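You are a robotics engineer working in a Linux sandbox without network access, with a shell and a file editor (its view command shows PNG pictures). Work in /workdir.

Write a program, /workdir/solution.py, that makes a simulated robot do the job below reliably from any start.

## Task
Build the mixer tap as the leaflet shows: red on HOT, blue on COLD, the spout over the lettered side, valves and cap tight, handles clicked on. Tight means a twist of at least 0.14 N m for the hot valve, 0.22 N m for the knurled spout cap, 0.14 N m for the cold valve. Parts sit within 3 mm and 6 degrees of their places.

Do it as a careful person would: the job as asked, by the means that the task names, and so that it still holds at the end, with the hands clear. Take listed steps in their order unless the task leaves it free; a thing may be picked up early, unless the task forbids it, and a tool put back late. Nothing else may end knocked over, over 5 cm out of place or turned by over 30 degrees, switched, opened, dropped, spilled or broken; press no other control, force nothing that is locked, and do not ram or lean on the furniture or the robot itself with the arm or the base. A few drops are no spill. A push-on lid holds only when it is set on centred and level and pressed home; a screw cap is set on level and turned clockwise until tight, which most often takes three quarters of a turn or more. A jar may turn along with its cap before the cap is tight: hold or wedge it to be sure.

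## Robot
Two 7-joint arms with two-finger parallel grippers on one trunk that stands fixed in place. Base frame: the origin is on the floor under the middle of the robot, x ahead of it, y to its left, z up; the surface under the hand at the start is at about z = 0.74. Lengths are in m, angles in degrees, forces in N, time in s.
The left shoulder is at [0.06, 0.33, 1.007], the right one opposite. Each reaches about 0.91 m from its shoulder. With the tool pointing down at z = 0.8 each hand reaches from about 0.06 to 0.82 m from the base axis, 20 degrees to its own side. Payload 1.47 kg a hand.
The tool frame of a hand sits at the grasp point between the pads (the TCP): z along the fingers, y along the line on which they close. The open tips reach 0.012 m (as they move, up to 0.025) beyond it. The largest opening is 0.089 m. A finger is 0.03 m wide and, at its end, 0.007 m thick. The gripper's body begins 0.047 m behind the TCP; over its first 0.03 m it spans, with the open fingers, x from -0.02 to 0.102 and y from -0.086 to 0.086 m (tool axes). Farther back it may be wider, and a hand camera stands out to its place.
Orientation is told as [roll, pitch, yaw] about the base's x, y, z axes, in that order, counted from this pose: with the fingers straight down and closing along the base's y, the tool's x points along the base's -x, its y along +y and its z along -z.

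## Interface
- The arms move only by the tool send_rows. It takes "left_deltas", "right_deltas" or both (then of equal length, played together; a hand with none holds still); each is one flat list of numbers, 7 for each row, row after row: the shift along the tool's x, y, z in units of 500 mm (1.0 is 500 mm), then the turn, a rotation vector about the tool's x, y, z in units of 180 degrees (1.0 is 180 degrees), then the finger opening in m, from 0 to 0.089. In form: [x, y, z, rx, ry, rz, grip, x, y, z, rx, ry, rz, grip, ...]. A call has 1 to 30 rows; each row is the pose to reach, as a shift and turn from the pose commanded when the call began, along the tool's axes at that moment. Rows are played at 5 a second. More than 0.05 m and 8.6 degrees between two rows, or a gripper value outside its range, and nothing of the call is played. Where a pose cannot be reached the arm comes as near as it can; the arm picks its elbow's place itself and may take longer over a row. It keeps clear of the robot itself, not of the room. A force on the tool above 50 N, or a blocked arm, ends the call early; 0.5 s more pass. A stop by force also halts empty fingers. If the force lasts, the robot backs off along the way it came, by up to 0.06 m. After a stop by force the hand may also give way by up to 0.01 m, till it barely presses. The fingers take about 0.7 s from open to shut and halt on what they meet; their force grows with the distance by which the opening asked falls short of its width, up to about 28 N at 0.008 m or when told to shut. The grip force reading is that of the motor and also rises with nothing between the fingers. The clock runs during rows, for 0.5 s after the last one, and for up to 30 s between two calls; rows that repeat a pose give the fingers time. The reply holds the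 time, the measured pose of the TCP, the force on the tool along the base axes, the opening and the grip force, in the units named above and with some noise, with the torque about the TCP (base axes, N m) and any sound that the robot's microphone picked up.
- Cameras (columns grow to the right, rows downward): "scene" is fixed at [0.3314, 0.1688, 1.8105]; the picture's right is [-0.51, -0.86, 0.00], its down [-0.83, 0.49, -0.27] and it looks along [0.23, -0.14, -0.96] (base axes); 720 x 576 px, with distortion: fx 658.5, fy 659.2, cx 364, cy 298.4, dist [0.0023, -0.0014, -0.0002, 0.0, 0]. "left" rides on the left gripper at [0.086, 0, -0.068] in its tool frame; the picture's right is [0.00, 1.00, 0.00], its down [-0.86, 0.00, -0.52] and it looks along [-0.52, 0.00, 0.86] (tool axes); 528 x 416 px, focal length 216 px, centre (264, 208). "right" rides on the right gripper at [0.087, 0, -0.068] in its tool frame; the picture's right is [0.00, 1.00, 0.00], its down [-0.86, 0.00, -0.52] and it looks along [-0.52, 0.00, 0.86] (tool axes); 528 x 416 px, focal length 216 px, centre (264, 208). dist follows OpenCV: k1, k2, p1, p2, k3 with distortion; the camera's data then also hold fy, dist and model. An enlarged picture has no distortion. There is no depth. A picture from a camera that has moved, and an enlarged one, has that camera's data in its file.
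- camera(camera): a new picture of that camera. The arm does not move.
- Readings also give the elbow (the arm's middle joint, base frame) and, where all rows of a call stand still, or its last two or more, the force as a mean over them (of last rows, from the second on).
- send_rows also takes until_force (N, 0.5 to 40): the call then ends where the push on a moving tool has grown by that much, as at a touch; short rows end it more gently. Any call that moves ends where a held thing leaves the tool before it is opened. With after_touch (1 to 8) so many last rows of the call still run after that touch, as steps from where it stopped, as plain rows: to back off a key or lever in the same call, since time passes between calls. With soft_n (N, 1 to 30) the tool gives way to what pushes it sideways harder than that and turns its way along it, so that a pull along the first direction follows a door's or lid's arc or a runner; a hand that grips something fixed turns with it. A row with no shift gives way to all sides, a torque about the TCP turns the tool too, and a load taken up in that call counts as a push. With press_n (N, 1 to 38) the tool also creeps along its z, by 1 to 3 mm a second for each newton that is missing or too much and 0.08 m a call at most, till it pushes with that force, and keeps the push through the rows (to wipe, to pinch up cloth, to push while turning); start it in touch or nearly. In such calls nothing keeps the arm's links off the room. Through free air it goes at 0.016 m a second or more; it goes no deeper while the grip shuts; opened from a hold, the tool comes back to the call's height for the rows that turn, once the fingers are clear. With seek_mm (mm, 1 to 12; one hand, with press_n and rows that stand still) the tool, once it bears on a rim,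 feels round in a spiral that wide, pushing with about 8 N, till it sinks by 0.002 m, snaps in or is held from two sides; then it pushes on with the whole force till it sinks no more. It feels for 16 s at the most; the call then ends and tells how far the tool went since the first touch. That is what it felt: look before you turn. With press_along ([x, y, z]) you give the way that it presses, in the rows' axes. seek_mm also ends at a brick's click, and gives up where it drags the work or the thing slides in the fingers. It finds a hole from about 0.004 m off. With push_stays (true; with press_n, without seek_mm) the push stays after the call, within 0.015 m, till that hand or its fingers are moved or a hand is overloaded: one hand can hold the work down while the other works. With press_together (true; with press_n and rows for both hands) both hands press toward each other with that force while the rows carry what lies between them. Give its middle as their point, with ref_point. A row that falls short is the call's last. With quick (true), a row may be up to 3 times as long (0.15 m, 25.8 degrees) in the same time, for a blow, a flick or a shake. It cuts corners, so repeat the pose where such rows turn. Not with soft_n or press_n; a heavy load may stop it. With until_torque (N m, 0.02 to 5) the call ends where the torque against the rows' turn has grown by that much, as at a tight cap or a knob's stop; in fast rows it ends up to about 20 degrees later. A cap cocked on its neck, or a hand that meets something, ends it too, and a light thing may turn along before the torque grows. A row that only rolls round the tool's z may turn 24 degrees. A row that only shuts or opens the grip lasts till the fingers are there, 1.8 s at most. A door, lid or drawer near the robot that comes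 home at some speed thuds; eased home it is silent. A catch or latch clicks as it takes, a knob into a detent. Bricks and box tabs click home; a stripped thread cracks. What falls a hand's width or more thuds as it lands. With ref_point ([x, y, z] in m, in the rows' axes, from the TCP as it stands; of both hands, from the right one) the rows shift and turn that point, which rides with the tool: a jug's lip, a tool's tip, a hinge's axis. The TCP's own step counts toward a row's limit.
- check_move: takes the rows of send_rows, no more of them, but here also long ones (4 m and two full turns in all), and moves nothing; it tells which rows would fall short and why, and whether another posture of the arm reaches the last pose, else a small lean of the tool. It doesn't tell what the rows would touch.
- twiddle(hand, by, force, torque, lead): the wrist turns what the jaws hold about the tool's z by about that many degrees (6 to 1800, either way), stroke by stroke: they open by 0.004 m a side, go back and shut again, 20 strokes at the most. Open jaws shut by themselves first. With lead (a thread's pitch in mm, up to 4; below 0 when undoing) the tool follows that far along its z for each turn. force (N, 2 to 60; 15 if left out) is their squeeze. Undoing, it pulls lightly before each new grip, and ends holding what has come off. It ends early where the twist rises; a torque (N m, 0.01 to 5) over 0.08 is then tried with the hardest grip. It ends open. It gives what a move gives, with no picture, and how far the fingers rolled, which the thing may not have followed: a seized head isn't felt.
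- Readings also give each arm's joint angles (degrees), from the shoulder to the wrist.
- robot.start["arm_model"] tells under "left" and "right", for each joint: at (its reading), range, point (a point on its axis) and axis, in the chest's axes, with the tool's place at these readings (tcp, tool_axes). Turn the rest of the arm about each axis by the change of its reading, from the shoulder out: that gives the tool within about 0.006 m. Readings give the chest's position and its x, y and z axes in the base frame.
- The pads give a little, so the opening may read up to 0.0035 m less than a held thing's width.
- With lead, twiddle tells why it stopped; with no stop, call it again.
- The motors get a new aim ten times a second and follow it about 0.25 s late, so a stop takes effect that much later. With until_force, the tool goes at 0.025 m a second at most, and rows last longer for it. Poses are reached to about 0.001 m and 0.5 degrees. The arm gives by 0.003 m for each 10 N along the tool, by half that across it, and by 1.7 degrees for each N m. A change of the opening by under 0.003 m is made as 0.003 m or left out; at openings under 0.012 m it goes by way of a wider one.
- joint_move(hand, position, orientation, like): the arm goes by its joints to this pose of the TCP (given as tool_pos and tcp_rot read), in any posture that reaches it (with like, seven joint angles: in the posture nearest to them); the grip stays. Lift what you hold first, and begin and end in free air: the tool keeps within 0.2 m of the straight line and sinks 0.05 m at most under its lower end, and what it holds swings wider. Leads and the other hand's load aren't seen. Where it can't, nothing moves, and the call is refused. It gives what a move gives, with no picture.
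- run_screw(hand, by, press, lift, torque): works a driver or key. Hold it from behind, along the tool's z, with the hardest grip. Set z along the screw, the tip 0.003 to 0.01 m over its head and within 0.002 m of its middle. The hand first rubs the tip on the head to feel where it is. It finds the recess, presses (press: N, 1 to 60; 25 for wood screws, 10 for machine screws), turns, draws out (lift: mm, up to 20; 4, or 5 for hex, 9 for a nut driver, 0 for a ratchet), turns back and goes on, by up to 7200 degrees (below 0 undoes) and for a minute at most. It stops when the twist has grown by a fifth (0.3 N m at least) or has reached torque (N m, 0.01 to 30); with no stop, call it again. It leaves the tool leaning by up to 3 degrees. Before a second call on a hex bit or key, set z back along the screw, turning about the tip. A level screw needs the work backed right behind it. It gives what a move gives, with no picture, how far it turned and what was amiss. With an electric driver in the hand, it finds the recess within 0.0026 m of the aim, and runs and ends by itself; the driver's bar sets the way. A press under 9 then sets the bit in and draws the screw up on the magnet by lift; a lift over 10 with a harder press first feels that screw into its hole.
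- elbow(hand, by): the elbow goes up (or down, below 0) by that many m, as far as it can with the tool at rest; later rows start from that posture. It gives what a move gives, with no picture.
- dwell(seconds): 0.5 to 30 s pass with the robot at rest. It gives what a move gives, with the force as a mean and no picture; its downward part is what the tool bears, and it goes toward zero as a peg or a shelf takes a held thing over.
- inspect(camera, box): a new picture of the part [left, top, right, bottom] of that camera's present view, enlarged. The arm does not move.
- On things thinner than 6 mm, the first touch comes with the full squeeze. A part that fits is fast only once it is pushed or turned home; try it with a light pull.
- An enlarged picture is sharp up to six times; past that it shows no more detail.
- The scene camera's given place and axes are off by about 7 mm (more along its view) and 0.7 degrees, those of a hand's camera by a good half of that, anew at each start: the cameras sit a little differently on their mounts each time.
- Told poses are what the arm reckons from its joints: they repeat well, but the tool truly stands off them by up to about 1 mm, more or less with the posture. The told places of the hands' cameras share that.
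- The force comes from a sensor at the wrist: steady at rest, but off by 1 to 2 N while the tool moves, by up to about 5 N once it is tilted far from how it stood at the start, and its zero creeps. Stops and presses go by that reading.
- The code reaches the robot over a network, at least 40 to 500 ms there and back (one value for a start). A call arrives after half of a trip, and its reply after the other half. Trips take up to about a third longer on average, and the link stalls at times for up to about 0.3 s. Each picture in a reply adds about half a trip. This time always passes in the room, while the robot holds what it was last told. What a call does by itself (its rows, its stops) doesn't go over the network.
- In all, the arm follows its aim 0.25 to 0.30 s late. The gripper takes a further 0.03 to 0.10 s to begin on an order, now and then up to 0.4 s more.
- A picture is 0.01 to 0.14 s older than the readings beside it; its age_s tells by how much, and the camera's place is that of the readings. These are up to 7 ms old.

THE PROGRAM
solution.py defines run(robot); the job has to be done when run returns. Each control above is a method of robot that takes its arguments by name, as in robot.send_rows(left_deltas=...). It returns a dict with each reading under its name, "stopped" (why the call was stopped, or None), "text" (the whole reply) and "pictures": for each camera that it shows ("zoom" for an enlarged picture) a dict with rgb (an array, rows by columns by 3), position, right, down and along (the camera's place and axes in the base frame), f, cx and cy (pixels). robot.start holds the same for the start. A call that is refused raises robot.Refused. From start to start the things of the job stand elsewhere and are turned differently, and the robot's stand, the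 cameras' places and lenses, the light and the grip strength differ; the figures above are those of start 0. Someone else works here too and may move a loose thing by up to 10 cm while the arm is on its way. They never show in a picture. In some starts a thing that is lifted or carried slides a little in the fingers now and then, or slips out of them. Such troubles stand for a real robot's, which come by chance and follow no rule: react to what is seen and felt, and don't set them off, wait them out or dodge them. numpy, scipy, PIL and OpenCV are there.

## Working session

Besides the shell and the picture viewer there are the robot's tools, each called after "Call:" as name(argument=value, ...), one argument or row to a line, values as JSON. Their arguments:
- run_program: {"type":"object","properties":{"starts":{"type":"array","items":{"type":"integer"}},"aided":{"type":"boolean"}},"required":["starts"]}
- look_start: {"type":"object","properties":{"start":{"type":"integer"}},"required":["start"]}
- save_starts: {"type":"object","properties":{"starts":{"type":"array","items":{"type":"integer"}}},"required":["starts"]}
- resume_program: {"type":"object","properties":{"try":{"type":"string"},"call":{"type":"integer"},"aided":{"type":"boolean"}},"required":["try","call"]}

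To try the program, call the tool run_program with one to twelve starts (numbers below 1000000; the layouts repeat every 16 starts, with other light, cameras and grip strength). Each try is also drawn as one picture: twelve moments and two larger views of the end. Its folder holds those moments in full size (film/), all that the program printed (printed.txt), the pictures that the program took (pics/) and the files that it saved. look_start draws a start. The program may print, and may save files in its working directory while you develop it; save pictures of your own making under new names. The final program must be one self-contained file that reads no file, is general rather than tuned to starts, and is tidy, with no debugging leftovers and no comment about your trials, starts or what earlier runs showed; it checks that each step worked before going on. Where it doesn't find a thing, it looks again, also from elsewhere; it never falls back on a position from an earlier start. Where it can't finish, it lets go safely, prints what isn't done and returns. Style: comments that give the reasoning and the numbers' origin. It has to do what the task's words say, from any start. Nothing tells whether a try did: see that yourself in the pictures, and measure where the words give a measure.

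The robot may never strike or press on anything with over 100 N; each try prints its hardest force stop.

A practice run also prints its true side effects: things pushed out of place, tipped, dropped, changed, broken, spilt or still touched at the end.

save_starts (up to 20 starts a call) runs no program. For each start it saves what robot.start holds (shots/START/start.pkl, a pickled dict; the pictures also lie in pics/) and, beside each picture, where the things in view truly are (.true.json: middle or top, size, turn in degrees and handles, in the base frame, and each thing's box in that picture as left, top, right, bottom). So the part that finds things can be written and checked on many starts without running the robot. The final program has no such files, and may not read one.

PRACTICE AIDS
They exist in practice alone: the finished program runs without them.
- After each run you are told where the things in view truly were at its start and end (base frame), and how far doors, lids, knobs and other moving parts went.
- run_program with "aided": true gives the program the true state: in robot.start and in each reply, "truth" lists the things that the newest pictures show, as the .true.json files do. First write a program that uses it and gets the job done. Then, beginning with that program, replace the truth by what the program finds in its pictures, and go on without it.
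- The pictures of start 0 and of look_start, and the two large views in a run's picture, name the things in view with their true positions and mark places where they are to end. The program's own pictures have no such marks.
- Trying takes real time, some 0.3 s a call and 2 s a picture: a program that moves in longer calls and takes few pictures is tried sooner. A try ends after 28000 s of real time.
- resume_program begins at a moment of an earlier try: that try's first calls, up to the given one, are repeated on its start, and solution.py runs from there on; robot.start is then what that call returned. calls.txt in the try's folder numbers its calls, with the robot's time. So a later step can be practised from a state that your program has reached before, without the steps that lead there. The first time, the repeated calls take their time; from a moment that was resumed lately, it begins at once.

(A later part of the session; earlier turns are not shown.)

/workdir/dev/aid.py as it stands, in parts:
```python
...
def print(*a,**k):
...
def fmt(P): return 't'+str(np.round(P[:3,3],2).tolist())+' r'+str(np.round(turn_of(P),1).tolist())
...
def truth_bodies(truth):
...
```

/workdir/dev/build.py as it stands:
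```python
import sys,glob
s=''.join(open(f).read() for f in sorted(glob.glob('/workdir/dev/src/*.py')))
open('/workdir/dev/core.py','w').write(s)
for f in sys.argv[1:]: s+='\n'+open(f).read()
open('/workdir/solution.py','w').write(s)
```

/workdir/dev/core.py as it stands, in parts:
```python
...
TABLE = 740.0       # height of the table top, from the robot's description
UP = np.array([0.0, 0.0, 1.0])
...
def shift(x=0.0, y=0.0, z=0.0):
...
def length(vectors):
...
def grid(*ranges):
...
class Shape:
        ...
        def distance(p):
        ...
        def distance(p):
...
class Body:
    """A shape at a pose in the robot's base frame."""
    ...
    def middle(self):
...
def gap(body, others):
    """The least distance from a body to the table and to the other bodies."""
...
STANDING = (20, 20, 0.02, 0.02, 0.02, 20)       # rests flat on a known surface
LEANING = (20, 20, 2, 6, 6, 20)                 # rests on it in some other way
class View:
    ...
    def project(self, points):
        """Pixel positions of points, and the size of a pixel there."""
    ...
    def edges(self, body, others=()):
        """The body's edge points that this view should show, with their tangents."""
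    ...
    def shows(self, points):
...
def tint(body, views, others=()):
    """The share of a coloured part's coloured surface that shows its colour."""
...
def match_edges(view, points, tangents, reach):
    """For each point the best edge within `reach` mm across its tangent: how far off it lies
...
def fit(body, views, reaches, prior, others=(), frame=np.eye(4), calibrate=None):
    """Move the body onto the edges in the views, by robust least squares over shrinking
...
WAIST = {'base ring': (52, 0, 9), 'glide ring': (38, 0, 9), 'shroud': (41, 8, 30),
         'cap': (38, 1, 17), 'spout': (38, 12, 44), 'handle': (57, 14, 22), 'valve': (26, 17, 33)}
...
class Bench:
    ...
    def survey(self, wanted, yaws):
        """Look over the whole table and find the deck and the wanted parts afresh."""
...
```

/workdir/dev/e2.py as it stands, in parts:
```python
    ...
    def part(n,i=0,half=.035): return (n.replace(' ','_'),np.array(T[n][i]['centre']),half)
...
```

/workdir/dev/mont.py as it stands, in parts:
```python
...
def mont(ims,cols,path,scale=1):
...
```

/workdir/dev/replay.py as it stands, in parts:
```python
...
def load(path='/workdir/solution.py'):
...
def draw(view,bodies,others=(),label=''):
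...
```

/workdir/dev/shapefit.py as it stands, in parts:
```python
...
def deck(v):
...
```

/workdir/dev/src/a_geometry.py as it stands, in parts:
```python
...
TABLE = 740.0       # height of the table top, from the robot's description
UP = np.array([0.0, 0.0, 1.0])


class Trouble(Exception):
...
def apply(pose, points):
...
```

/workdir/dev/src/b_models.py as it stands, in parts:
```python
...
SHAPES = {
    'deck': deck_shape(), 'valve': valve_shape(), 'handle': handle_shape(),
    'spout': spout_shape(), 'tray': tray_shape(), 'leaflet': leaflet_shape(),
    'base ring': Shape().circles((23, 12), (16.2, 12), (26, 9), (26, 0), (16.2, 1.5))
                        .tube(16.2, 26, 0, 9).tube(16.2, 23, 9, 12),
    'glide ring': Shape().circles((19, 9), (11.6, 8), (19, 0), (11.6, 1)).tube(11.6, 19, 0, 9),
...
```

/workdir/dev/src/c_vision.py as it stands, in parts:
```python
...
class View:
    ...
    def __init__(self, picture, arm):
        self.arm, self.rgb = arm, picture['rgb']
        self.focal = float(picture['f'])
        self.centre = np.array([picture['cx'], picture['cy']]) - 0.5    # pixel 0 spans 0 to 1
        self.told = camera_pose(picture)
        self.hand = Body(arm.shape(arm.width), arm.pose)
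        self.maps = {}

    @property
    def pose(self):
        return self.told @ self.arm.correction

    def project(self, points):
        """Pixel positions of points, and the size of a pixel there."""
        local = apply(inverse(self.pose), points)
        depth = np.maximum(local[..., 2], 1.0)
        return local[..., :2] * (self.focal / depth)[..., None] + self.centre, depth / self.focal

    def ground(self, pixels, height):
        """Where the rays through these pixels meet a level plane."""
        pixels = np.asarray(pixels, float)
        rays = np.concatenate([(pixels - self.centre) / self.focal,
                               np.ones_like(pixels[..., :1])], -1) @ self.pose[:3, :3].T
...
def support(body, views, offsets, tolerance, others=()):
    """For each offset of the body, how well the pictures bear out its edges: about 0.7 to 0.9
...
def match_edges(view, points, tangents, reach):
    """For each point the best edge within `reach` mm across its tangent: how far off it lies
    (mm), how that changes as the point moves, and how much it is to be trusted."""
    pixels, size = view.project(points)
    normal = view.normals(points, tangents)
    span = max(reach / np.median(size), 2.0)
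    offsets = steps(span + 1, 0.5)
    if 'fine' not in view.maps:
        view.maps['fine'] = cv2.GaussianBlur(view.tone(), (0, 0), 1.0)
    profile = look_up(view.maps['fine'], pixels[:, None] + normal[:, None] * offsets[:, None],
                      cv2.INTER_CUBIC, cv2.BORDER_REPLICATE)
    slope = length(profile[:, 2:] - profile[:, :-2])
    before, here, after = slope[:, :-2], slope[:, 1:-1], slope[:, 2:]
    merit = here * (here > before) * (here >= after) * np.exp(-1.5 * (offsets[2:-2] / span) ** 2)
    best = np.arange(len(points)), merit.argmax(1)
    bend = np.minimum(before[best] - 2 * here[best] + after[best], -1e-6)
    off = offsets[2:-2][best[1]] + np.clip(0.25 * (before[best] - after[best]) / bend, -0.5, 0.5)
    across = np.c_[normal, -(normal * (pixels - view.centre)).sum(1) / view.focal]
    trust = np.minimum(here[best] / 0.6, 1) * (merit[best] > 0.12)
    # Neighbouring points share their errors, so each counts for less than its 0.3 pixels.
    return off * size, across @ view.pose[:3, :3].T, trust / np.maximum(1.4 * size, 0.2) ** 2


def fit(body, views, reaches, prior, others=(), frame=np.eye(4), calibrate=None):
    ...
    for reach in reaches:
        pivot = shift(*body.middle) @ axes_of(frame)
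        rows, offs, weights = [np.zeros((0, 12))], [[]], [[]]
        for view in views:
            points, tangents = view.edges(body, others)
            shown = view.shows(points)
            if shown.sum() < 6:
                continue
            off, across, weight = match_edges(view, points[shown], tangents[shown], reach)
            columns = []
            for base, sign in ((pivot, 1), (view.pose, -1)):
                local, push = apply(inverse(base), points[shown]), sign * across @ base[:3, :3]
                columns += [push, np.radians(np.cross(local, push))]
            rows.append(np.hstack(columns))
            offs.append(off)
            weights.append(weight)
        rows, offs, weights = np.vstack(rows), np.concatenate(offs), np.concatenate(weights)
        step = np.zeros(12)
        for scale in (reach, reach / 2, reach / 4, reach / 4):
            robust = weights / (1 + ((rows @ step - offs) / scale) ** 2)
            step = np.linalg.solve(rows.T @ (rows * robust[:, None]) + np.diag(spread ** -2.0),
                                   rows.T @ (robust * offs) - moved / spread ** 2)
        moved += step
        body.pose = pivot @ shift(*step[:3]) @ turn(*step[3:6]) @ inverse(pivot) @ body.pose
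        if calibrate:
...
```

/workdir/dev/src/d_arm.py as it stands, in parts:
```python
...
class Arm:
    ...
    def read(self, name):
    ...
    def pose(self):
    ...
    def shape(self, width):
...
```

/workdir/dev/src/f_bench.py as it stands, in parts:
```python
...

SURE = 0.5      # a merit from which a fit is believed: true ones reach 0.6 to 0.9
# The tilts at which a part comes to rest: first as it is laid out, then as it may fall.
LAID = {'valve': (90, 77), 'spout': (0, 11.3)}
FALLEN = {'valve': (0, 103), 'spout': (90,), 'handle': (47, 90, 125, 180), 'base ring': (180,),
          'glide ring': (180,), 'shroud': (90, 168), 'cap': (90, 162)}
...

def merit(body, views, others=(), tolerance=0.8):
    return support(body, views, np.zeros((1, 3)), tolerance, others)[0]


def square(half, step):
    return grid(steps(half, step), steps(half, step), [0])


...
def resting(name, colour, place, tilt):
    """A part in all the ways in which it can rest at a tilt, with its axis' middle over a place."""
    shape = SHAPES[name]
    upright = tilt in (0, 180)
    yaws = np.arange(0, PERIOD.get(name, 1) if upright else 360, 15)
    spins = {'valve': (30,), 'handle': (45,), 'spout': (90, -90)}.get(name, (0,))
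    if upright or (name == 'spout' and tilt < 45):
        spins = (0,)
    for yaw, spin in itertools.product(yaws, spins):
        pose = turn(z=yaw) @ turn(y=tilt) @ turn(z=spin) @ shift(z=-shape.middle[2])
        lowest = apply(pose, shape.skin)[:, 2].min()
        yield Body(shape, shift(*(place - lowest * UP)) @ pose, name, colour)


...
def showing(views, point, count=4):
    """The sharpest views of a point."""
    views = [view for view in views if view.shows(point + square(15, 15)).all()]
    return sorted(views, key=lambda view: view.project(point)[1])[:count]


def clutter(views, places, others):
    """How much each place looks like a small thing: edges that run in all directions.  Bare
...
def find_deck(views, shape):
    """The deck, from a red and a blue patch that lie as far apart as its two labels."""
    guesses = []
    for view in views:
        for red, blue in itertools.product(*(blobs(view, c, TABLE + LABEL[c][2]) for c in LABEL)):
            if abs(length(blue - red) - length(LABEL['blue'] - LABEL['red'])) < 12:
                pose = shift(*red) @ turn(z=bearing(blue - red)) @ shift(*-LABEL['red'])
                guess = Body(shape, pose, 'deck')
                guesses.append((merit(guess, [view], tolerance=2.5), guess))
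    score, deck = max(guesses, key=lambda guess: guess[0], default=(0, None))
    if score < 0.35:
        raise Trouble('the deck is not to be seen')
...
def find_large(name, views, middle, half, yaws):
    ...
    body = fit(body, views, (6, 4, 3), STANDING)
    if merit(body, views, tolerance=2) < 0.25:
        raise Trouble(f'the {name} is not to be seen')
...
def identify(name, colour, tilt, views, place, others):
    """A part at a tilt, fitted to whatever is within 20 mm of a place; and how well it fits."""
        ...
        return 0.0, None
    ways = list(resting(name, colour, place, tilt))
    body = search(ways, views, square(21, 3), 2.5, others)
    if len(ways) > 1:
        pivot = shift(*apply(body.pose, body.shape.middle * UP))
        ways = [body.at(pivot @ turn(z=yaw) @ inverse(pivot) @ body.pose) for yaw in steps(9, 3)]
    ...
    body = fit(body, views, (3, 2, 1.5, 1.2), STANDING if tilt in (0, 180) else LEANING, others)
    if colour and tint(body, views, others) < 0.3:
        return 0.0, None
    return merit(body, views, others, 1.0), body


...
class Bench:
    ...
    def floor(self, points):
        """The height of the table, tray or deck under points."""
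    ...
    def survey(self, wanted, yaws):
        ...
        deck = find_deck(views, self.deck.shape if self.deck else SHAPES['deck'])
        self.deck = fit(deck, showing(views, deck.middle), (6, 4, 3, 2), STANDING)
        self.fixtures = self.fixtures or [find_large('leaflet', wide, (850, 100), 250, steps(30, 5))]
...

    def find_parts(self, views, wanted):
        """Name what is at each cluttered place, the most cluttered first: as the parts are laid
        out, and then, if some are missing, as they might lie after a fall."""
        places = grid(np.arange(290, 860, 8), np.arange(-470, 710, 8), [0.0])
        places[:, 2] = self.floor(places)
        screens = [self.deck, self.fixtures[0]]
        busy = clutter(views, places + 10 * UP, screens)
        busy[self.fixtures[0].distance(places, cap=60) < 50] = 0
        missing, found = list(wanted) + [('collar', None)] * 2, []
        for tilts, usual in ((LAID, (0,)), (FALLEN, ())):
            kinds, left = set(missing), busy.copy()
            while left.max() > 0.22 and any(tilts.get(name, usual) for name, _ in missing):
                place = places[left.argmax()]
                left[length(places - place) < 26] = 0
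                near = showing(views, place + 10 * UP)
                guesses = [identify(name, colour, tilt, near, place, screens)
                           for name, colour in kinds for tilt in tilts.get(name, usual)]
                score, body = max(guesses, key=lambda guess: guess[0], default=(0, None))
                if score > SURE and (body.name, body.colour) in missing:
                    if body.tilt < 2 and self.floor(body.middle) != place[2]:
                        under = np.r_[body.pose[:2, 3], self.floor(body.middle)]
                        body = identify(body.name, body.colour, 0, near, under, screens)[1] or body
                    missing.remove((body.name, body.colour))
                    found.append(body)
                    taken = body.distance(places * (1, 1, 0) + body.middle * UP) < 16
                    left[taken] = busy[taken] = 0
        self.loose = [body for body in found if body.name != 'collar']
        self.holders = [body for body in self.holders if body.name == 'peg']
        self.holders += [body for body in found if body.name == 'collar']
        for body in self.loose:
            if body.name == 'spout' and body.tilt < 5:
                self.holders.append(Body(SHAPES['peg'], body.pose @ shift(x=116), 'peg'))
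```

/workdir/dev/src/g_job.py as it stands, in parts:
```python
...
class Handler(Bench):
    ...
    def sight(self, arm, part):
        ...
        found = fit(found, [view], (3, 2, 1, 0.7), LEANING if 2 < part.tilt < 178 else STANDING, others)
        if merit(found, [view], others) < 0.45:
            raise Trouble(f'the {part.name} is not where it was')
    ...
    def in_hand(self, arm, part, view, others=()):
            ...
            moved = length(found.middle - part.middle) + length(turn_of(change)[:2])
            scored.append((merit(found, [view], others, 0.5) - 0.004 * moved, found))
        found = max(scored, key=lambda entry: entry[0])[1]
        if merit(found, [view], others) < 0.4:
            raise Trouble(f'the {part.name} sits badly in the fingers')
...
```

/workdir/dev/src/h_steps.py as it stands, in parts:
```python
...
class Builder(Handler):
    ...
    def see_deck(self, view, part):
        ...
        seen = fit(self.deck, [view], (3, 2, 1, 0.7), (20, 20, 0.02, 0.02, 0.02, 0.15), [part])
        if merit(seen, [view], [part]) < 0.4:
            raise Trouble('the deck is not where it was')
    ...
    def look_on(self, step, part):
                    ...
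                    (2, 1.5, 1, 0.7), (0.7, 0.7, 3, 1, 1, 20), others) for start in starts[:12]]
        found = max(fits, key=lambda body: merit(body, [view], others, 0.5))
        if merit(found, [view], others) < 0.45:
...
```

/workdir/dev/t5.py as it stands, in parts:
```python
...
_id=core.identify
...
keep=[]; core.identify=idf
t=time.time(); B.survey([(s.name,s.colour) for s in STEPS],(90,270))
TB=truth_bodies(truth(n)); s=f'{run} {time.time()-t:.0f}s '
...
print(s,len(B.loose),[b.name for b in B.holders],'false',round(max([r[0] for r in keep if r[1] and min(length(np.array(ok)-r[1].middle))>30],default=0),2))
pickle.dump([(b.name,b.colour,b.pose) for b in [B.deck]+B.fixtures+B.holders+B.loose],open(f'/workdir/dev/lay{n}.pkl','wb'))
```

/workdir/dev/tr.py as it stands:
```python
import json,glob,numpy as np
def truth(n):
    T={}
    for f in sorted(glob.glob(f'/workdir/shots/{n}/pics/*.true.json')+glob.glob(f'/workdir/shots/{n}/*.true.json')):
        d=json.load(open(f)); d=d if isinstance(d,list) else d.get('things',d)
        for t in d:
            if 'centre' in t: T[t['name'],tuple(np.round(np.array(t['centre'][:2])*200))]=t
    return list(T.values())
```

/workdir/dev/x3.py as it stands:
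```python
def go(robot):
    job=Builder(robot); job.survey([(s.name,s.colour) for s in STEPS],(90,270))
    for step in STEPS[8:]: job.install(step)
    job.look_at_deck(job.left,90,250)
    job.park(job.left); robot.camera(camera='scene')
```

```bash
cd /workdir; python3 - <<'E'
p='dev/src/f_bench.py'; s=open(p).read()
a=s.index("    def find_parts(")
s=s[:a]+'''    def find_parts(self, views, wanted):
        """Name what is at each cluttered place, the most cluttered first: as the parts are laid
        out, and then, if some are still in doubt, as they might lie after a fall."""
        places = grid(np.arange(290, 860, 8), np.arange(-470, 710, 8), [0.0])
        places[:, 2] = self.floor(places)
        screens = [self.deck, self.fixtures[0]]
        busy = clutter(views, places + 10 * UP, screens)
        busy[self.fixtures[0].distance(places, cap=60) < 50] = 0
        wanted, guesses = [*wanted, ('collar', None), ('collar', None)], []

        def choose(level):
            missing, found = list(wanted), []
            for score, body in sorted(guesses, key=lambda guess: -guess[0]):
                if (score > level and (body.name, body.colour) in missing
                        and gap(body, [self.deck, *found]) > -5):
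                    missing.remove((body.name, body.colour))
                    found.append(body)
            return found, missing

        for fallen in (False, True):
            found, missing = choose(SURE + 0.1)
            kinds = {kind for kind in missing if not (fallen and kind[0] == 'collar')}
            left = busy * (fallen | (places[:, 2] < TABLE + 20))
            while kinds.intersection(missing):
                for body in found:
                    left[body.distance(places * (1, 1, 0) + body.middle * UP) < 14] = 0
                if left.max() < 0.25:
                    break
                place = places[left.argmax()]
                left[length(places - place) < 26] = 0
                near = showing(views, place + 10 * UP)
                for name, colour in kinds:
                    for tilt in LAID.get(name, (0,)) + FALLEN.get(name, ()) * fallen:
                        guess = identify(name, colour, tilt, near, place, screens)
                        if guess[0] > 0.4 and self.floor(guess[1].middle) != place[2]:
                            under = np.r_[guess[1].middle[:2], self.floor(guess[1].middle)]
                            guess = identify(name, colour, tilt, near, under, screens)
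                        guesses.append(guess)
                found, missing = choose(SURE + 0.1)
        found = choose(SURE)[0]
        self.loose = [body for body in found if body.name != 'collar']
        self.holders = [body for body in self.holders if body.name == 'peg']
        self.holders += [body for body in found if body.name == 'collar']
        for body in self.loose:
            if body.name == 'spout' and body.tilt < 5:
                self.holders.append(Body(SHAPES['peg'], body.pose @ shift(x=116), 'peg'))
'''
s=s.replace("""    if colour and tint(body, views, others) < 0.3:
        return 0.0, None
    return merit(body, views, others, 1.0), body
""","""    # The right colour is a further proof, and the wrong one rules the part out.
    bonus = 0.0 if not colour else 0.1 if tint(body, views, others) > 0.3 else -1.0
    return merit(body, views, others, 1.0) + bonus, body
""")
open(p,'w').write(s)
E
python3 dev/build.py dev/aid.py dev/aid2.py dev/x3.py; cd dev; cat >> t5.py <<'E'
if len(sys.argv)>2: print([(r[1].name,round(r[0],2),r[1].middle.round().tolist()) for r in keep if r[0]>.45 and r[1] not in B.loose],len(keep))
E
for r in 18 19; do echo 010_start$r v; done | xargs -P2 -n2 python3 t5.py 2>&1 | tail -20
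```

```text
010_start18 43s deck 0.00 [0,-2,0]; glid 0.92 [1,-1,0]; base 0.88 [1,-1,0]; hand 0.82 [1,-1,0]; cap 0.78 [8,-86,0]; base 0.76 [0,-1,0]; shro 0.75 [0,-1,0]; valv 0.74 [1,-2,0]89; hand 0.72 [1,-1,0]; valv 0.71 [1,0,2]88; shro 0.65 [0,-2,0]; spou 0.64 [2,-1,0];  11 ['collar', 'collar', 'peg'] false 0.78
[('cap', np.float64(0.61), [544.0, 569.0, 756.0]), ('collar', np.float64(0.86), [571.0, 499.0, 749.0]), ('glide ring', np.float64(0.58), [571.0, 498.0, 748.0]), ('valve', np.float64(0.74), [543.0, 495.0, 757.0]), ('collar', np.float64(0.63), [665.0, 513.0, 749.0]), ('base ring', np.float64(0.52), [660.0, 510.0, 750.0]), ('collar', np.float64(0.48), [653.0, 600.0, 749.0]), ('glide ring', np.float64(0.55), [658.0, 597.0, 748.0]), ('cap', np.float64(0.78), [658.0, 597.0, 755.0]), ('collar', np.float64(0.67), [562.0, -101.0, 749.0]), ('glide ring', np.float64(0.52), [562.0, -100.0, 749.0]), ('valve', np.float64(0.69), [541.0, -79.0, 760.0]), ('collar', np.float64(0.62), [568.0, -16.0, 749.0]), ('glide ring', np.float64(0.59), [567.0, -10.0, 749.0]), ('cap', np.float64(0.7), [572.0, -16.0, 756.0]), ('collar', np.float64(0.55), [578.0, 412.0, 749.0]), ('glide ring', np.float64(0.59), [582.0, 416.0, 748.0]), ('cap', np.float64(0.71), [582.0, 415.0, 756.0]), ('spout', np.float64(0.57), [675.0, -168.0, 771.0])] 143
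010_start19 46s deck 0.00 [-1,2,0]; glid 0.95 [-2,2,0]; hand 0.84 [0,0,0]; base 0.82 [0,1,0]; base 0.81 [-1,1,0]; valv 0.81 [-1,0,0]89; cap 0.76 [-2,2,0]; spou 0.75 [-1,1,0]; hand 0.73 [-1,2,0]; shro 0.73 [-1,1,0]; shro 0.68 [-3,2,0]; valv 0.67 [0,0,-3]81;  11 ['collar', 'collar', 'peg'] false 0.37
[('cap', np.float64(0.75), [623.0, 464.0, 755.0]), ('base ring', np.float64(0.53), [627.0, 466.0, 750.0]), ('collar', np.float64(0.64), [619.0, 462.0, 749.0]), ('cap', np.float64(0.52), [503.0, 574.0, 756.0]), ('valve', np.float64(0.66), [434.0, -119.0, 753.0]), ('cap', np.float64(0.6), [514.0, -72.0, 756.0]), ('glide ring', np.float64(0.57), [513.0, -75.0, 749.0]), ('collar', np.float64(0.66), [511.0, -70.0, 749.0]), ('spout', np.float64(0.72), [626.0, -216.0, 771.0]), ('cap', np.float64(0.66), [533.0, 374.0, 755.0]), ('glide ring', np.float64(0.51), [530.0, 370.0, 748.0]), ('shroud', np.float64(0.45), [533.0, 371.0, 762.0]), ('collar', np.float64(0.55), [529.0, 373.0, 749.0]), ('valve', np.float64(0.81), [410.0, 419.0, 753.0])] 169
```

```bash
cd /workdir/dev; cat > t6.py <<'E'
src=open('/workdir/dev/t5.py').read().split("t=time.time(); B.survey")[0]
exec(src)
fp=B.find_parts; S={}
B.find_parts=lambda views,w:S.update(v=views)
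B.survey([],(90,270)); views=S['v']
TB=[b for b in truth_bodies(truth(n)) if b.name in WAIST]
TB+=[Body(SHAPES['collar'],p,'collar') for nm,c,p in pickle.load(open(f'lay{n}.pkl','rb')) if nm=='collar']
def sharp(body,views,others):
    out=[]
    for view in views:
        p,t=view.edges(body,others); sh=view.shows(p)
        if sh.sum()<6: continue
        off,_,w=match_edges(view,p[sh],t[sh],1.5); size=view.project(p[sh])[1]
        out.append(w*np.maximum(1.4*size,.2)**2*np.exp(-(off/(.3+.5*size))**2))
    return np.concatenate(out).mean(),sum(map(len,out))//len(out)
for tb in TB:
    if tb.colour: continue
    pl=np.r_[tb.pose[:2,3],B.floor(tb.middle)]; near=showing(views,pl+10*UP); s=f'{tb.name[:6]:6}: '
    for k in ('base ring','shroud','glide ring','cap','collar','spout'):
        m,b=_id(k,None,0,near,pl,[B.deck]); h,c=sharp(b,near,[B.deck]); s+=f"{'*' if k==tb.name else ' '}{k[:3]} {m*100:2.0f} {h*100:2.0f} {c:3d} |"
    print(s)
E
for r in 18 19; do echo 010_start$r; done | xargs -P2 -n1 python3 t6.py 2>&1 | sort
```

```text
base r: *bas 76 54 174 | shr 39 26  99 | gli 59 30 105 | cap 70 30  71 | col 62 40  79 | spo 32 19 167 |
base r: *bas 81 71 165 | shr 37 25  93 | gli 57 31 103 | cap 61 32  72 | col 49 29  80 | spo 32 24 142 |
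base r: *bas 82 65 173 | shr 34 22  99 | gli 57 26 101 | cap 54 26  72 | col 66 32  77 | spo 31 20 168 |
base r: *bas 83 59 174 | shr 45 27 101 | gli 58 29 106 | cap 57 31  73 | col 57 29  84 | spo 31 24 190 |
cap   :  bas 41 25 168 | shr 41 29  98 | gli 41 34 107 |*cap 76 71  71 | col 37 31  81 | spo 26 22 195 |
cap   :  bas 44 29 173 | shr 39 27 100 | gli 55 40 105 |*cap 78 70  72 | col 40 35  80 | spo 33 27 183 |
collar:  bas 28 24 173 | shr 27 30 101 | gli 57 39 106 | cap 37 26  73 |*col 78 47  83 | spo 27 23 165 |
collar:  bas 30 22 165 | shr 27 20  91 | gli 59 29 105 | cap 40 28  71 |*col 87 74  83 | spo 30 21 177 |
collar:  bas 53 17 164 | shr 35 25 100 | gli 95 70 106 | cap 78 44  73 |*col 59 24  83 | spo 31 11 168 |
collar:  bas 83 62 173 | shr 39 23  99 | gli 56 26 101 | cap 54 28  72 |*col 64 34  77 | spo 28 20 187 |
glide :  bas 48 16 174 | shr 42 25 100 |*gli 92 73 107 | cap 75 53  72 | col 64 27  83 | spo 39 23 211 |
glide :  bas 53 20 166 | shr 36 21 100 |*gli 95 69 106 | cap 77 50  71 | col 64 28  83 | spo 31 11 168 |
shroud:  bas 26 25 170 |*shr 75 75  98 | gli 29 29 104 | cap 44 35  72 | col 22 20  80 | spo 35 26 164 |
shroud:  bas 33 25 173 |*shr 68 50 100 | gli 29 22 101 | cap 51 35  72 | col 30 25  77 | spo 26 23 213 |
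shroud:  bas 37 20 167 |*shr 74 63  99 | gli 47 30 105 | cap 44 27  73 | col 53 30  82 | spo 39 25 176 |
shroud:  bas 39 29 160 |*shr 78 69  96 | gli 33 26 108 | cap 51 46  71 | col 30 31  82 | spo 31 29 173 |
spout :  bas 21 23 173 | shr 30 27 102 | gli 31 25 106 | cap 34 24  72 | col 31 24  83 |*spo 61 40 201 |
spout :  bas 22 20 171 | shr 28 25 101 | gli 26 22 106 | cap 30 25  73 | col 34 25  83 |*spo 75 67 184 |
```

```bash
cd /workdir; python3 - <<'E'
p='dev/src/f_bench.py'; s=open(p).read()
a=s.index("def merit("); b=s.index("def square(")
s=s[:a]+s[b:]
s=s.replace("SURE = 0.5      # a merit from which a fit is believed: true ones reach 0.6 to 0.9\n","SURE = 0.42     # a merit from which a fit is believed\n")
s=s.replace("""                if (score > level and (body.name, body.colour) in missing
                        and gap(body, [self.deck, *found]) > -5):""","""                if (score > level and (body.name, body.colour) in missing
                        and all(length(body.hub - other.hub) > 20 for other in found)
                        and gap(body, [self.deck, *found]) > -5):""")
s=s.replace("pivot = shift(*apply(body.pose, body.shape.middle * UP))","pivot = shift(*body.hub)")
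s=s.replace("merit(guess, [view], tolerance=2.5)","support(guess, [view], HERE, 2.5)[0]")
s=s.replace("merit(body, views, tolerance=2) < 0.25","support(body, views, HERE, 2)[0] < 0.4")
s=s.replace("merit(body, views, others, 1.0) + bonus","merit(body, views, others) + bonus")
s=s.replace("guess[0] > 0.4 and self.floor(guess[1].middle)","guess[0] > 0.3 and self.floor(guess[1].hub)")
s=s.replace("np.r_[guess[1].middle[:2], self.floor(guess[1].middle)]","np.r_[guess[1].hub[:2], self.floor(guess[1].hub)]")
s=s.replace("""    ways = list(resting(name, colour, place, tilt))
""","""    ways = list(resting(name, colour, place, tilt))
""").replace("its axis' middle over a place","its hub over a place")
open(p,'w').write(s)
p='dev/src/a_geometry.py'; s=open(p).read()
s=s.replace("""    @property
    def tilt(self):""","""    @property
    def hub(self):
        \"\"\"The point of its axis that is half way up.\"\"\"
        return apply(self.pose, self.shape.middle * UP)

    @property
    def tilt(self):""")
s=s.replace("UP = np.array([0.0, 0.0, 1.0])\n","UP = np.array([0.0, 0.0, 1.0])\nHERE = np.zeros((1, 3))\n")
open(p,'w').write(s)
p='dev/src/c_vision.py'; s=open(p).read()
s=s.replace("""    # Neighbouring points share their errors, so each counts for less than its 0.3 pixels.
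    return off * size, across @ view.pose[:3, :3].T, trust / np.maximum(1.4 * size, 0.2) ** 2
""","""    return off * size, across @ view.pose[:3, :3].T, trust, size


def merit(body, views, others=()):
    \"\"\"How well a fitted body matches the pictures: 0.55 to 0.85 if it is the right one, 0.3 on
    other things.  Half is for edges that run the right way, half for their lying just there.\"\"\"
    close = [np.zeros(1)]
    for view in views:
        points, tangents = view.edges(body, others)
        shown = view.shows(points)
        if shown.sum() >= 6:
            off, _, trust, size = match_edges(view, points[shown], tangents[shown], 1.5)
            close.append(trust * np.exp(-(off / (0.3 + 0.5 * size)) ** 2))
    close = np.concatenate(close)
    return (support(body, views, HERE, 0.9, others)[0] + close.sum() / max(len(close), 40)) / 2
""")
s=s.replace("""(mm), how that changes as the point moves, and how much it is to be trusted.""","""(mm), how that changes as the point moves, how far it is to be trusted, and a pixel's size.""")
s=s.replace("merit = here *","worth = here *").replace("merit.argmax(1)","worth.argmax(1)").replace("(merit[best] > 0.12)","(worth[best] > 0.12)")
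s=s.replace("""            off, across, weight = match_edges(view, points[shown], tangents[shown], reach)
""","""            off, across, trust, size = match_edges(view, points[shown], tangents[shown], reach)
""").replace("""            weights.append(weight)
""","""            # Neighbouring points share their errors, so each counts for less than its 0.3 pixels.
            weights.append(trust / np.maximum(1.4 * size, 0.2) ** 2)
""")
open(p,'w').write(s)
p='dev/src/g_job.py'; s=open(p).read()
s=s.replace("merit(found, [view], others) < 0.45","merit(found, [view], others) < 0.35").replace("merit(found, [view], others, 0.5)","merit(found, [view], others)").replace("merit(found, [view], others) < 0.4:","merit(found, [view], others) < 0.3:")
open(p,'w').write(s)
p='dev/src/h_steps.py'; s=open(p).read()
s=s.replace("merit(body, [view], others, 0.5)","merit(body, [view], others)").replace("merit(found, [view], others) < 0.45","merit(found, [view], others) < 0.3").replace("merit(seen, [view], [part]) < 0.4","merit(seen, [view], [part]) < 0.3").replace("np.zeros((1, 3))","HERE")
open(p,'w').write(s)
E
python3 dev/build.py dev/aid.py dev/aid2.py dev/x3.py; cd dev; for r in 0 18 19; do echo 010_start$r; done | xargs -P2 -n1 python3 t5.py 2>&1 | tail -20
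```

```text
010_start0 53s deck 0.00 [0,-1,0]; glid 0.81 [0,0,0]; valv 0.81 [1,-1,0]87; hand 0.78 [0,0,0]; shro 0.78 [0,0,0]; hand 0.78 [0,0,0]; base 0.76 [0,0,0]; valv 0.76 [0,1,-1]90; cap 0.66 [0,0,0]; spou 0.66 [0,-1,0]; shro 0.64 [0,0,0]; base 0.62 [2,-1,0];  11 ['collar', 'collar', 'peg'] false 0.3
010_start19 55s deck 0.00 [-1,2,0]; glid 0.82 [-2,2,0]; hand 0.80 [0,0,0]; valv 0.78 [-1,0,0]91; cap 0.74 [-2,2,0]; shro 0.73 [-1,1,0]; base 0.73 [0,1,0]; base 0.72 [-1,1,0]; spou 0.71 [-1,1,0]; hand 0.69 [-1,2,0]; valv 0.67 [0,1,-3]78; shro 0.59 [-3,2,0];  11 ['collar', 'collar', 'peg'] false 0.36
010_start18 332s deck 0.00 [0,-2,0]; base 0.86 [1,-1,0]; hand 0.85 [1,-1,0]; glid 0.82 [1,-1,0]; valv 0.77 [1,-2,0]89; cap 0.74 [1,-1,0]; valv 0.69 [2,0,2]90; shro 0.69 [0,-1,0]; base 0.65 [0,-1,0]; hand 0.65 [1,-1,0]; shro 0.58 [0,-2,0]; spou 0.56 [-91,-349,-19]97;  11 ['collar', 'collar'] false 0.59
```

```bash
cd /workdir/dev; cat > t7.py <<'E'
src=open('/workdir/dev/t5.py').read().split("t=time.time(); B.survey")[0]
exec(src)
S={}
B.find_parts=lambda views,w:S.update(v=views)
B.survey([],(90,270)); views=S['v']
tb=[b for b in truth_bodies(truth(n)) if b.name=='spout'][0]
pl=np.r_[tb.pose[:2,3],744.]; near=showing(views,pl+10*UP); ims=[]
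m,b=_id('spout',None,0,near,pl,[B.deck]); b2=fit(b,near,(2,1.5,1),LEANING); print(m,fmt(b.pose),merit(b2,near),fmt(b2.pose),b2.tilt,fmt(tb.pose))
for v in near:
    u=v.project(b.middle)[0]; im=draw(v,[b],scale=2); x,y=np.clip((u*2-220).astype(int),0,[1056-440,832-440]); ims.append(im[y:y+440,x:x+440])
pl=np.r_[(tb.middle+(-91,-349,0))[:2],740]; print(pl); near=showing(views,pl+10*UP)
ims+=[draw(v,[_id('spout',None,90,near,pl,[B.deck])[1]]) for v in near]
mont(ims,3,'/workdir/pics/a.png',.9)
E
python3 t7.py 010_start18
```

```text
0.5029161874073247 t[ 680.54 -115.66  744.  ] r[  0.    -0.   -95.44] 0.5047852444700853 t[ 680.69 -115.57  744.5 ] r[  0.25  -0.38 -95.38] 0.4075468517632818 t[ 678.75 -115.3   744.  ] r[ -0.  -0. -96.]
[ 582.135887   -517.70712154  740.        ]
```

View /workdir/pics/a.png

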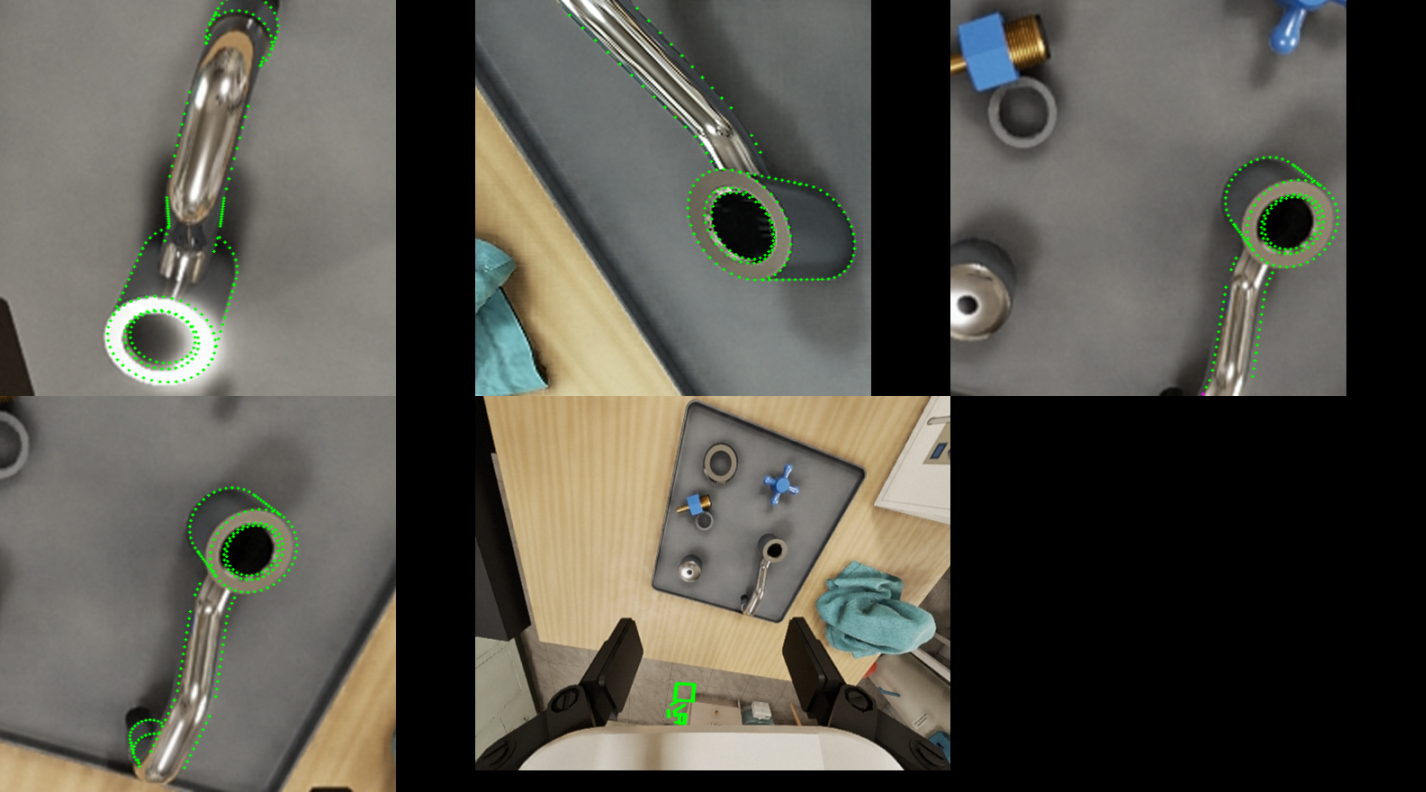

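```bash
cd /workdir; python3 - <<'E'
p='dev/src/f_bench.py'; s=open(p).read()
s=s.replace('''    """The sharpest views of a point."""
    views = [view for view in views if view.shows(point + square(15, 15)).all()]
''','''    """The sharpest views of a point.  With pixels over 1.4 mm any pattern passes for a part."""
    views = [view for view in views
             if view.project(point)[1] < 1.4 and view.shows(point + square(15, 15)).all()]
''')
s=s.replace("""    # The right colour is a further proof, and the wrong one rules the part out.
    bonus = 0.0 if not colour else 0.1 if tint(body, views, others) > 0.3 else -1.0
    return merit(body, views, others) + bonus, body
""","""    if colour and tint(body, views, others) < 0.3:
        return 0.0, None
    # A colour is a further proof, and so is the spout's size: its edges don't match by chance.
    return merit(body, views, others) + 0.1 * bool(colour or name == 'spout'), body
""")
s=s.replace("""        for fallen in (False, True):
""","""        for fallen in (False, True):
""").replace("fit(deck, showing(views, deck.middle), (6, 4, 3, 2), STANDING)","fit(deck, showing(views, deck.middle) or wide, (6, 4, 3, 2), STANDING)")
open(p,'w').write(s)
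E
python3 dev/build.py dev/aid.py dev/aid2.py dev/x3.py
```

```text
(no output)
```

Call:
run_program(
  starts=[1,4,7,14],
  aided=true,
)

```text
start 1: the program ran to its end; ended at 217 s after 110 calls; force stops 0; side effects: tap spout is still touched; picture: runs/011_start1/film.png
truly, at the start (base frame, m): marble tap deck middle [0.634, 0.2, 0.794], turned -83.0 degrees; chrome base ring middle [0.58, 0.422, 0.75], turned -90.0 degrees; chrome shroud middle [0.488, 0.598, 0.758], turned 157.0 degrees; chrome base ring middle [0.58, -0.022, 0.75], turned -90.0 degrees; chrome shroud middle [0.58, -0.192, 0.762], turned -90.0 degrees; white glide ring middle [0.675, 0.512, 0.748], turned -90.0 degrees; swan neck spout middle [0.7, -0.167, 0.779], turned 0.0 degrees; hot valve middle [0.582, 0.555, 0.757], turned 124.0 degrees; hot cross handle middle [0.675, 0.422, 0.758], turned -90.0 degrees; cold valve middle [0.384, -0.055, 0.753], turned -31.0 degrees; cold cross handle middle [0.675, -0.022, 0.758], turned -90.0 degrees; knurled spout cap middle [0.675, 0.597, 0.755], turned -90.0 degrees; second tap tray middle [0.655, -0.112, 0.753], turned -90.0 degrees
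truly, at the end (base frame, m): marble tap deck middle [0.634, 0.201, 0.794], turned -83.0 degrees; chrome base ring middle [0.58, 0.422, 0.75], turned -90.0 degrees; chrome shroud middle [0.488, 0.598, 0.758], turned 157.0 degrees; chrome base ring middle [0.528, 0.036, 0.75], turned -56.0 degrees; chrome shroud middle [0.567, -0.162, 0.762], turned -89.0 degrees; white glide ring middle [0.648, 0.202, 0.785], turned -111.0 degrees; swan neck spout middle [0.591, 0.184, 0.859], turned -73.0 degrees; hot valve middle [0.582, 0.555, 0.757], turned 124.0 degrees; hot cross handle middle [0.675, 0.422, 0.758], turned -90.0 degrees; cold valve middle [0.384, -0.055, 0.753], turned -31.0 degrees; cold cross handle middle [0.66, 0.01, 0.758], turned -89.0 degrees; knurled spout cap middle [0.675, 0.597, 0.755], turned -90.0 degrees; mixer tap leaflet middle [0.911, 0.209, 0.873], turned -91.0 degrees; second tap tray middle [0.64, -0.08, 0.753], turned -89.0 degrees; first tap tray middle [0.655, 0.512, 0.747], turned -90.0 degrees
elf.in_hand(arm, part, view)
    ~~~~~~~~~~~~^^^^^^^^^^^^^^^^^
  File "solution.py", line 1630, in g
    r=f(s,*a,**k); ok=''; return r
  File "solution.py", line 1258, in in_hand
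    raise Trouble(f'the {part.name} sits badly in the fingers')
<run_path>.Trouble: the spout sits badly in the fingers

start 4: the program ran to its end; ended at 150 s after 90 calls; force stops 0; side effects: none; picture: runs/011_start4/film.png
truly, at the start (base frame, m): marble tap deck middle [0.688, 0.168, 0.794], turned 151.0 degrees; chrome base ring middle [0.63, 0.422, 0.75], turned -90.0 degrees; chrome shroud middle [0.601, 0.579, 0.762], turned -102.0 degrees; chrome base ring middle [0.63, -0.022, 0.75], turned -90.0 degrees; chrome shroud middle [0.63, -0.192, 0.762], turned -90.0 degrees; white glide ring middle [0.725, 0.512, 0.748], turned -90.0 degrees; swan neck spout middle [0.75, -0.167, 0.779], turned 0.0 degrees; hot valve middle [0.443, 0.436, 0.753], turned 84.0 degrees; hot cross handle middle [0.725, 0.422, 0.758], turned -90.0 degrees; cold valve middle [0.628, -0.137, 0.757], turned 97.0 degrees; cold cross handle middle [0.725, -0.022, 0.758], turned -90.0 degrees; knurled spout cap middle [0.725, 0.597, 0.755], turned -90.0 degrees; second tap tray middle [0.705, -0.112, 0.753], turned -90.0 degrees
truly, at the end (base frame, m): marble tap deck middle [0.688, 0.168, 0.794], turned 151.0 degrees; chrome base ring middle [0.63, 0.422, 0.75], turned -90.0 degrees; chrome shroud middle [0.601, 0.579, 0.762], turned -102.0 degrees; chrome base ring middle [0.63, -0.022, 0.75], turned -90.0 degrees; chrome shroud middle [0.63, -0.192, 0.762], turned -90.0 degrees; white glide ring middle [0.681, 0.156, 0.785], turned -119.0 degrees; swan neck spout middle [0.75, -0.167, 0.779], turned 0.0 degrees; hot valve middle [0.443, 0.436, 0.753], turned 84.0 degrees; hot cross handle middle [0.725, 0.422, 0.758], turned -90.0 degrees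; cold valve middle [0.628, -0.137, 0.757], turned 97.0 degrees; cold cross handle middle [0.725, -0.022, 0.758], turned -90.0 degrees; knurled spout cap middle [0.725, 0.597, 0.755], turned -90.0 degrees; second tap tray middle [0.705, -0.112, 0.753], turned -90.0 degrees; first tap tray middle [0.705, 0.512, 0.747], turned -90.0 degrees; teal t-shirt middle [0.963, -0.21, 0.772], its own corners (two of the hem, then the upper outer ends) [[0.884, -0.215, 0.741], [0.956, -0.206, 0.741], [1.012, -0.309, 0.741], [0.908, -0.133, 0.741]], the middle of its top edge [1.047, -0.233, 0.745], 21% lying open
lution.py", line 1072, in travel
    arm.move(*route(arm, goal, self.others(held), held))
    ~~~~~~~~^^^^^^^^^^^^^^^^^^^^^^^^^^^^^^^^^^^^^^^^^^^^
  File "solution.py", line 714, in move
    raise Trouble(f'the {self.side} arm {stopped or "fell short"}')
<run_path>.Trouble: the right arm fell short

start 7: the program ran to its end; ended at 214 s after 124 calls; force stops 0; side effects: tap spout is still touched; picture: runs/011_start7/film.png
truly, at the start (base frame, m): marble tap deck middle [0.597, 0.205, 0.794], turned 53.0 degrees; chrome base ring middle [0.58, 0.422, 0.75], turned -90.0 degrees; chrome shroud middle [0.39, 0.437, 0.758], turned -34.0 degrees; chrome base ring middle [0.58, -0.022, 0.75], turned -90.0 degrees; chrome shroud middle [0.58, -0.192, 0.762], turned -90.0 degrees; white glide ring middle [0.675, 0.512, 0.748], turned -90.0 degrees; swan neck spout middle [0.7, -0.167, 0.779], turned 0.0 degrees; hot valve middle [0.38, 0.552, 0.753], turned -67.0 degrees; hot cross handle middle [0.675, 0.422, 0.758], turned -90.0 degrees; cold valve middle [0.452, -0.048, 0.753], turned -19.0 degrees; cold cross handle middle [0.675,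 -0.022, 0.758], turned -90.0 degrees; knurled spout cap middle [0.675, 0.597, 0.755], turned -90.0 degrees; second tap tray middle [0.655, -0.112, 0.753], turned -90.0 degrees
truly, at the end (base frame, m): marble tap deck middle [0.597, 0.205, 0.794], turned 53.0 degrees; chrome base ring middle [0.58, 0.422, 0.75], turned -90.0 degrees; chrome shroud middle [0.39, 0.437, 0.758], turned -34.0 degrees; chrome base ring middle [0.58, -0.008, 0.75], turned -106.0 degrees; chrome shroud middle [0.579, -0.191, 0.762], turned -90.0 degrees; white glide ring middle [0.586, 0.213, 0.785], turned -112.0 degrees; swan neck spout middle [0.638, 0.185, 0.867], turned 62.0 degrees; hot valve middle [0.38, 0.552, 0.753], turned -67.0 degrees; hot cross handle middle [0.675, 0.422, 0.758], turned -90.0 degrees; cold valve middle [0.452, -0.048, 0.753], turned -19.0 degrees; cold cross handle middle [0.674, -0.021, 0.758], turned -90.0 degrees; knurled spout cap middle [0.675, 0.597, 0.755], turned -90.0 degrees; mixer tap leaflet middle [0.911, 0.198, 0.873], turned -89.0 degrees; first tap tray middle [0.655, 0.512, 0.747], turned -90.0 degrees; second tap tray middle [0.654, -0.111, 0.753], turned -90.0 degrees
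elf.in_hand(arm, part, view)
    ~~~~~~~~~~~~^^^^^^^^^^^^^^^^^
  File "solution.py", line 1630, in g
    r=f(s,*a,**k); ok=''; return r
  File "solution.py", line 1258, in in_hand
    raise Trouble(f'the {part.name} sits badly in the fingers')
<run_path>.Trouble: the spout sits badly in the fingers

start 14: the program ran to its end; ended at 164 s after 92 calls; force stops 0; side effects: none; picture: runs/011_start14/film.png
truly, at the start (base frame, m): marble tap deck middle [0.655, 0.056, 0.794], turned -165.0 degrees; chrome base ring middle [0.597, 0.279, 0.75], turned -82.0 degrees; chrome shroud middle [0.486, 0.448, 0.758], turned 78.0 degrees; chrome base ring middle [0.63, -0.172, 0.75], turned -90.0 degrees; chrome shroud middle [0.63, -0.342, 0.762], turned -90.0 degrees; white glide ring middle [0.678, 0.382, 0.748], turned -82.0 degrees; swan neck spout middle [0.75, -0.317, 0.779], turned 0.0 degrees; hot valve middle [0.575, 0.451, 0.757], turned 142.0 degrees; hot cross handle middle [0.691, 0.293, 0.758], turned -82.0 degrees; cold valve middle [0.472, -0.198, 0.753], turned 165.0 degrees; cold cross handle middle [0.725, -0.172, 0.758], turned -90.0 degrees; knurled spout cap middle [0.666, 0.466, 0.755], turned -82.0 degrees; second tap tray middle [0.705, -0.262, 0.753], turned -90.0 degrees; first tap tray middle [0.659, 0.379, 0.747], turned -82.0 degrees
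truly, at the end (base frame, m): marble tap deck middle [0.655, 0.056, 0.794], turned -165.0 degrees; chrome base ring middle [0.597, 0.279, 0.75], turned -82.0 degrees; chrome shroud middle [0.486, 0.448, 0.758], turned 78.0 degrees; chrome base ring middle [0.63, -0.172, 0.75], turned -90.0 degrees; chrome shroud middle [0.63, -0.342, 0.762], turned -90.0 degrees; white glide ring middle [0.658, 0.042, 0.785], turned -111.0 degrees; swan neck spout middle [0.75, -0.317, 0.779], turned 0.0 degrees; hot valve middle [0.575, 0.451, 0.757], turned 142.0 degrees; hot cross handle middle [0.691, 0.293, 0.758], turned -82.0 degrees; cold valve middle [0.472, -0.198, 0.753], turned 165.0 degrees; cold cross handle middle [0.725, -0.172, 0.758], turned -90.0 degrees; knurled spout cap middle [0.666, 0.466, 0.755], turned -82.0 degrees; second tap tray middle [0.705, -0.262, 0.753], turned -90.0 degrees; first tap tray middle [0.659, 0.379, 0.747], turned -82.0 degrees; teal t-shirt middle [0.963, -0.361, 0.772], its own corners (two of the hem, then the upper outer ends) [[0.884, -0.365, 0.741], [0.956, -0.357, 0.741], [1.012, -0.459, 0.741], [0.908, -0.284, 0.741]], the middle of its top edge [1.047, -0.383, 0.745], 21% lying open
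lution.py", line 1072, in travel
    arm.move(*route(arm, goal, self.others(held), held))
    ~~~~~~~~^^^^^^^^^^^^^^^^^^^^^^^^^^^^^^^^^^^^^^^^^^^^
  File "solution.py", line 714, in move
    raise Trouble(f'the {self.side} arm {stopped or "fell short"}')
<run_path>.Trouble: the right arm fell short
```

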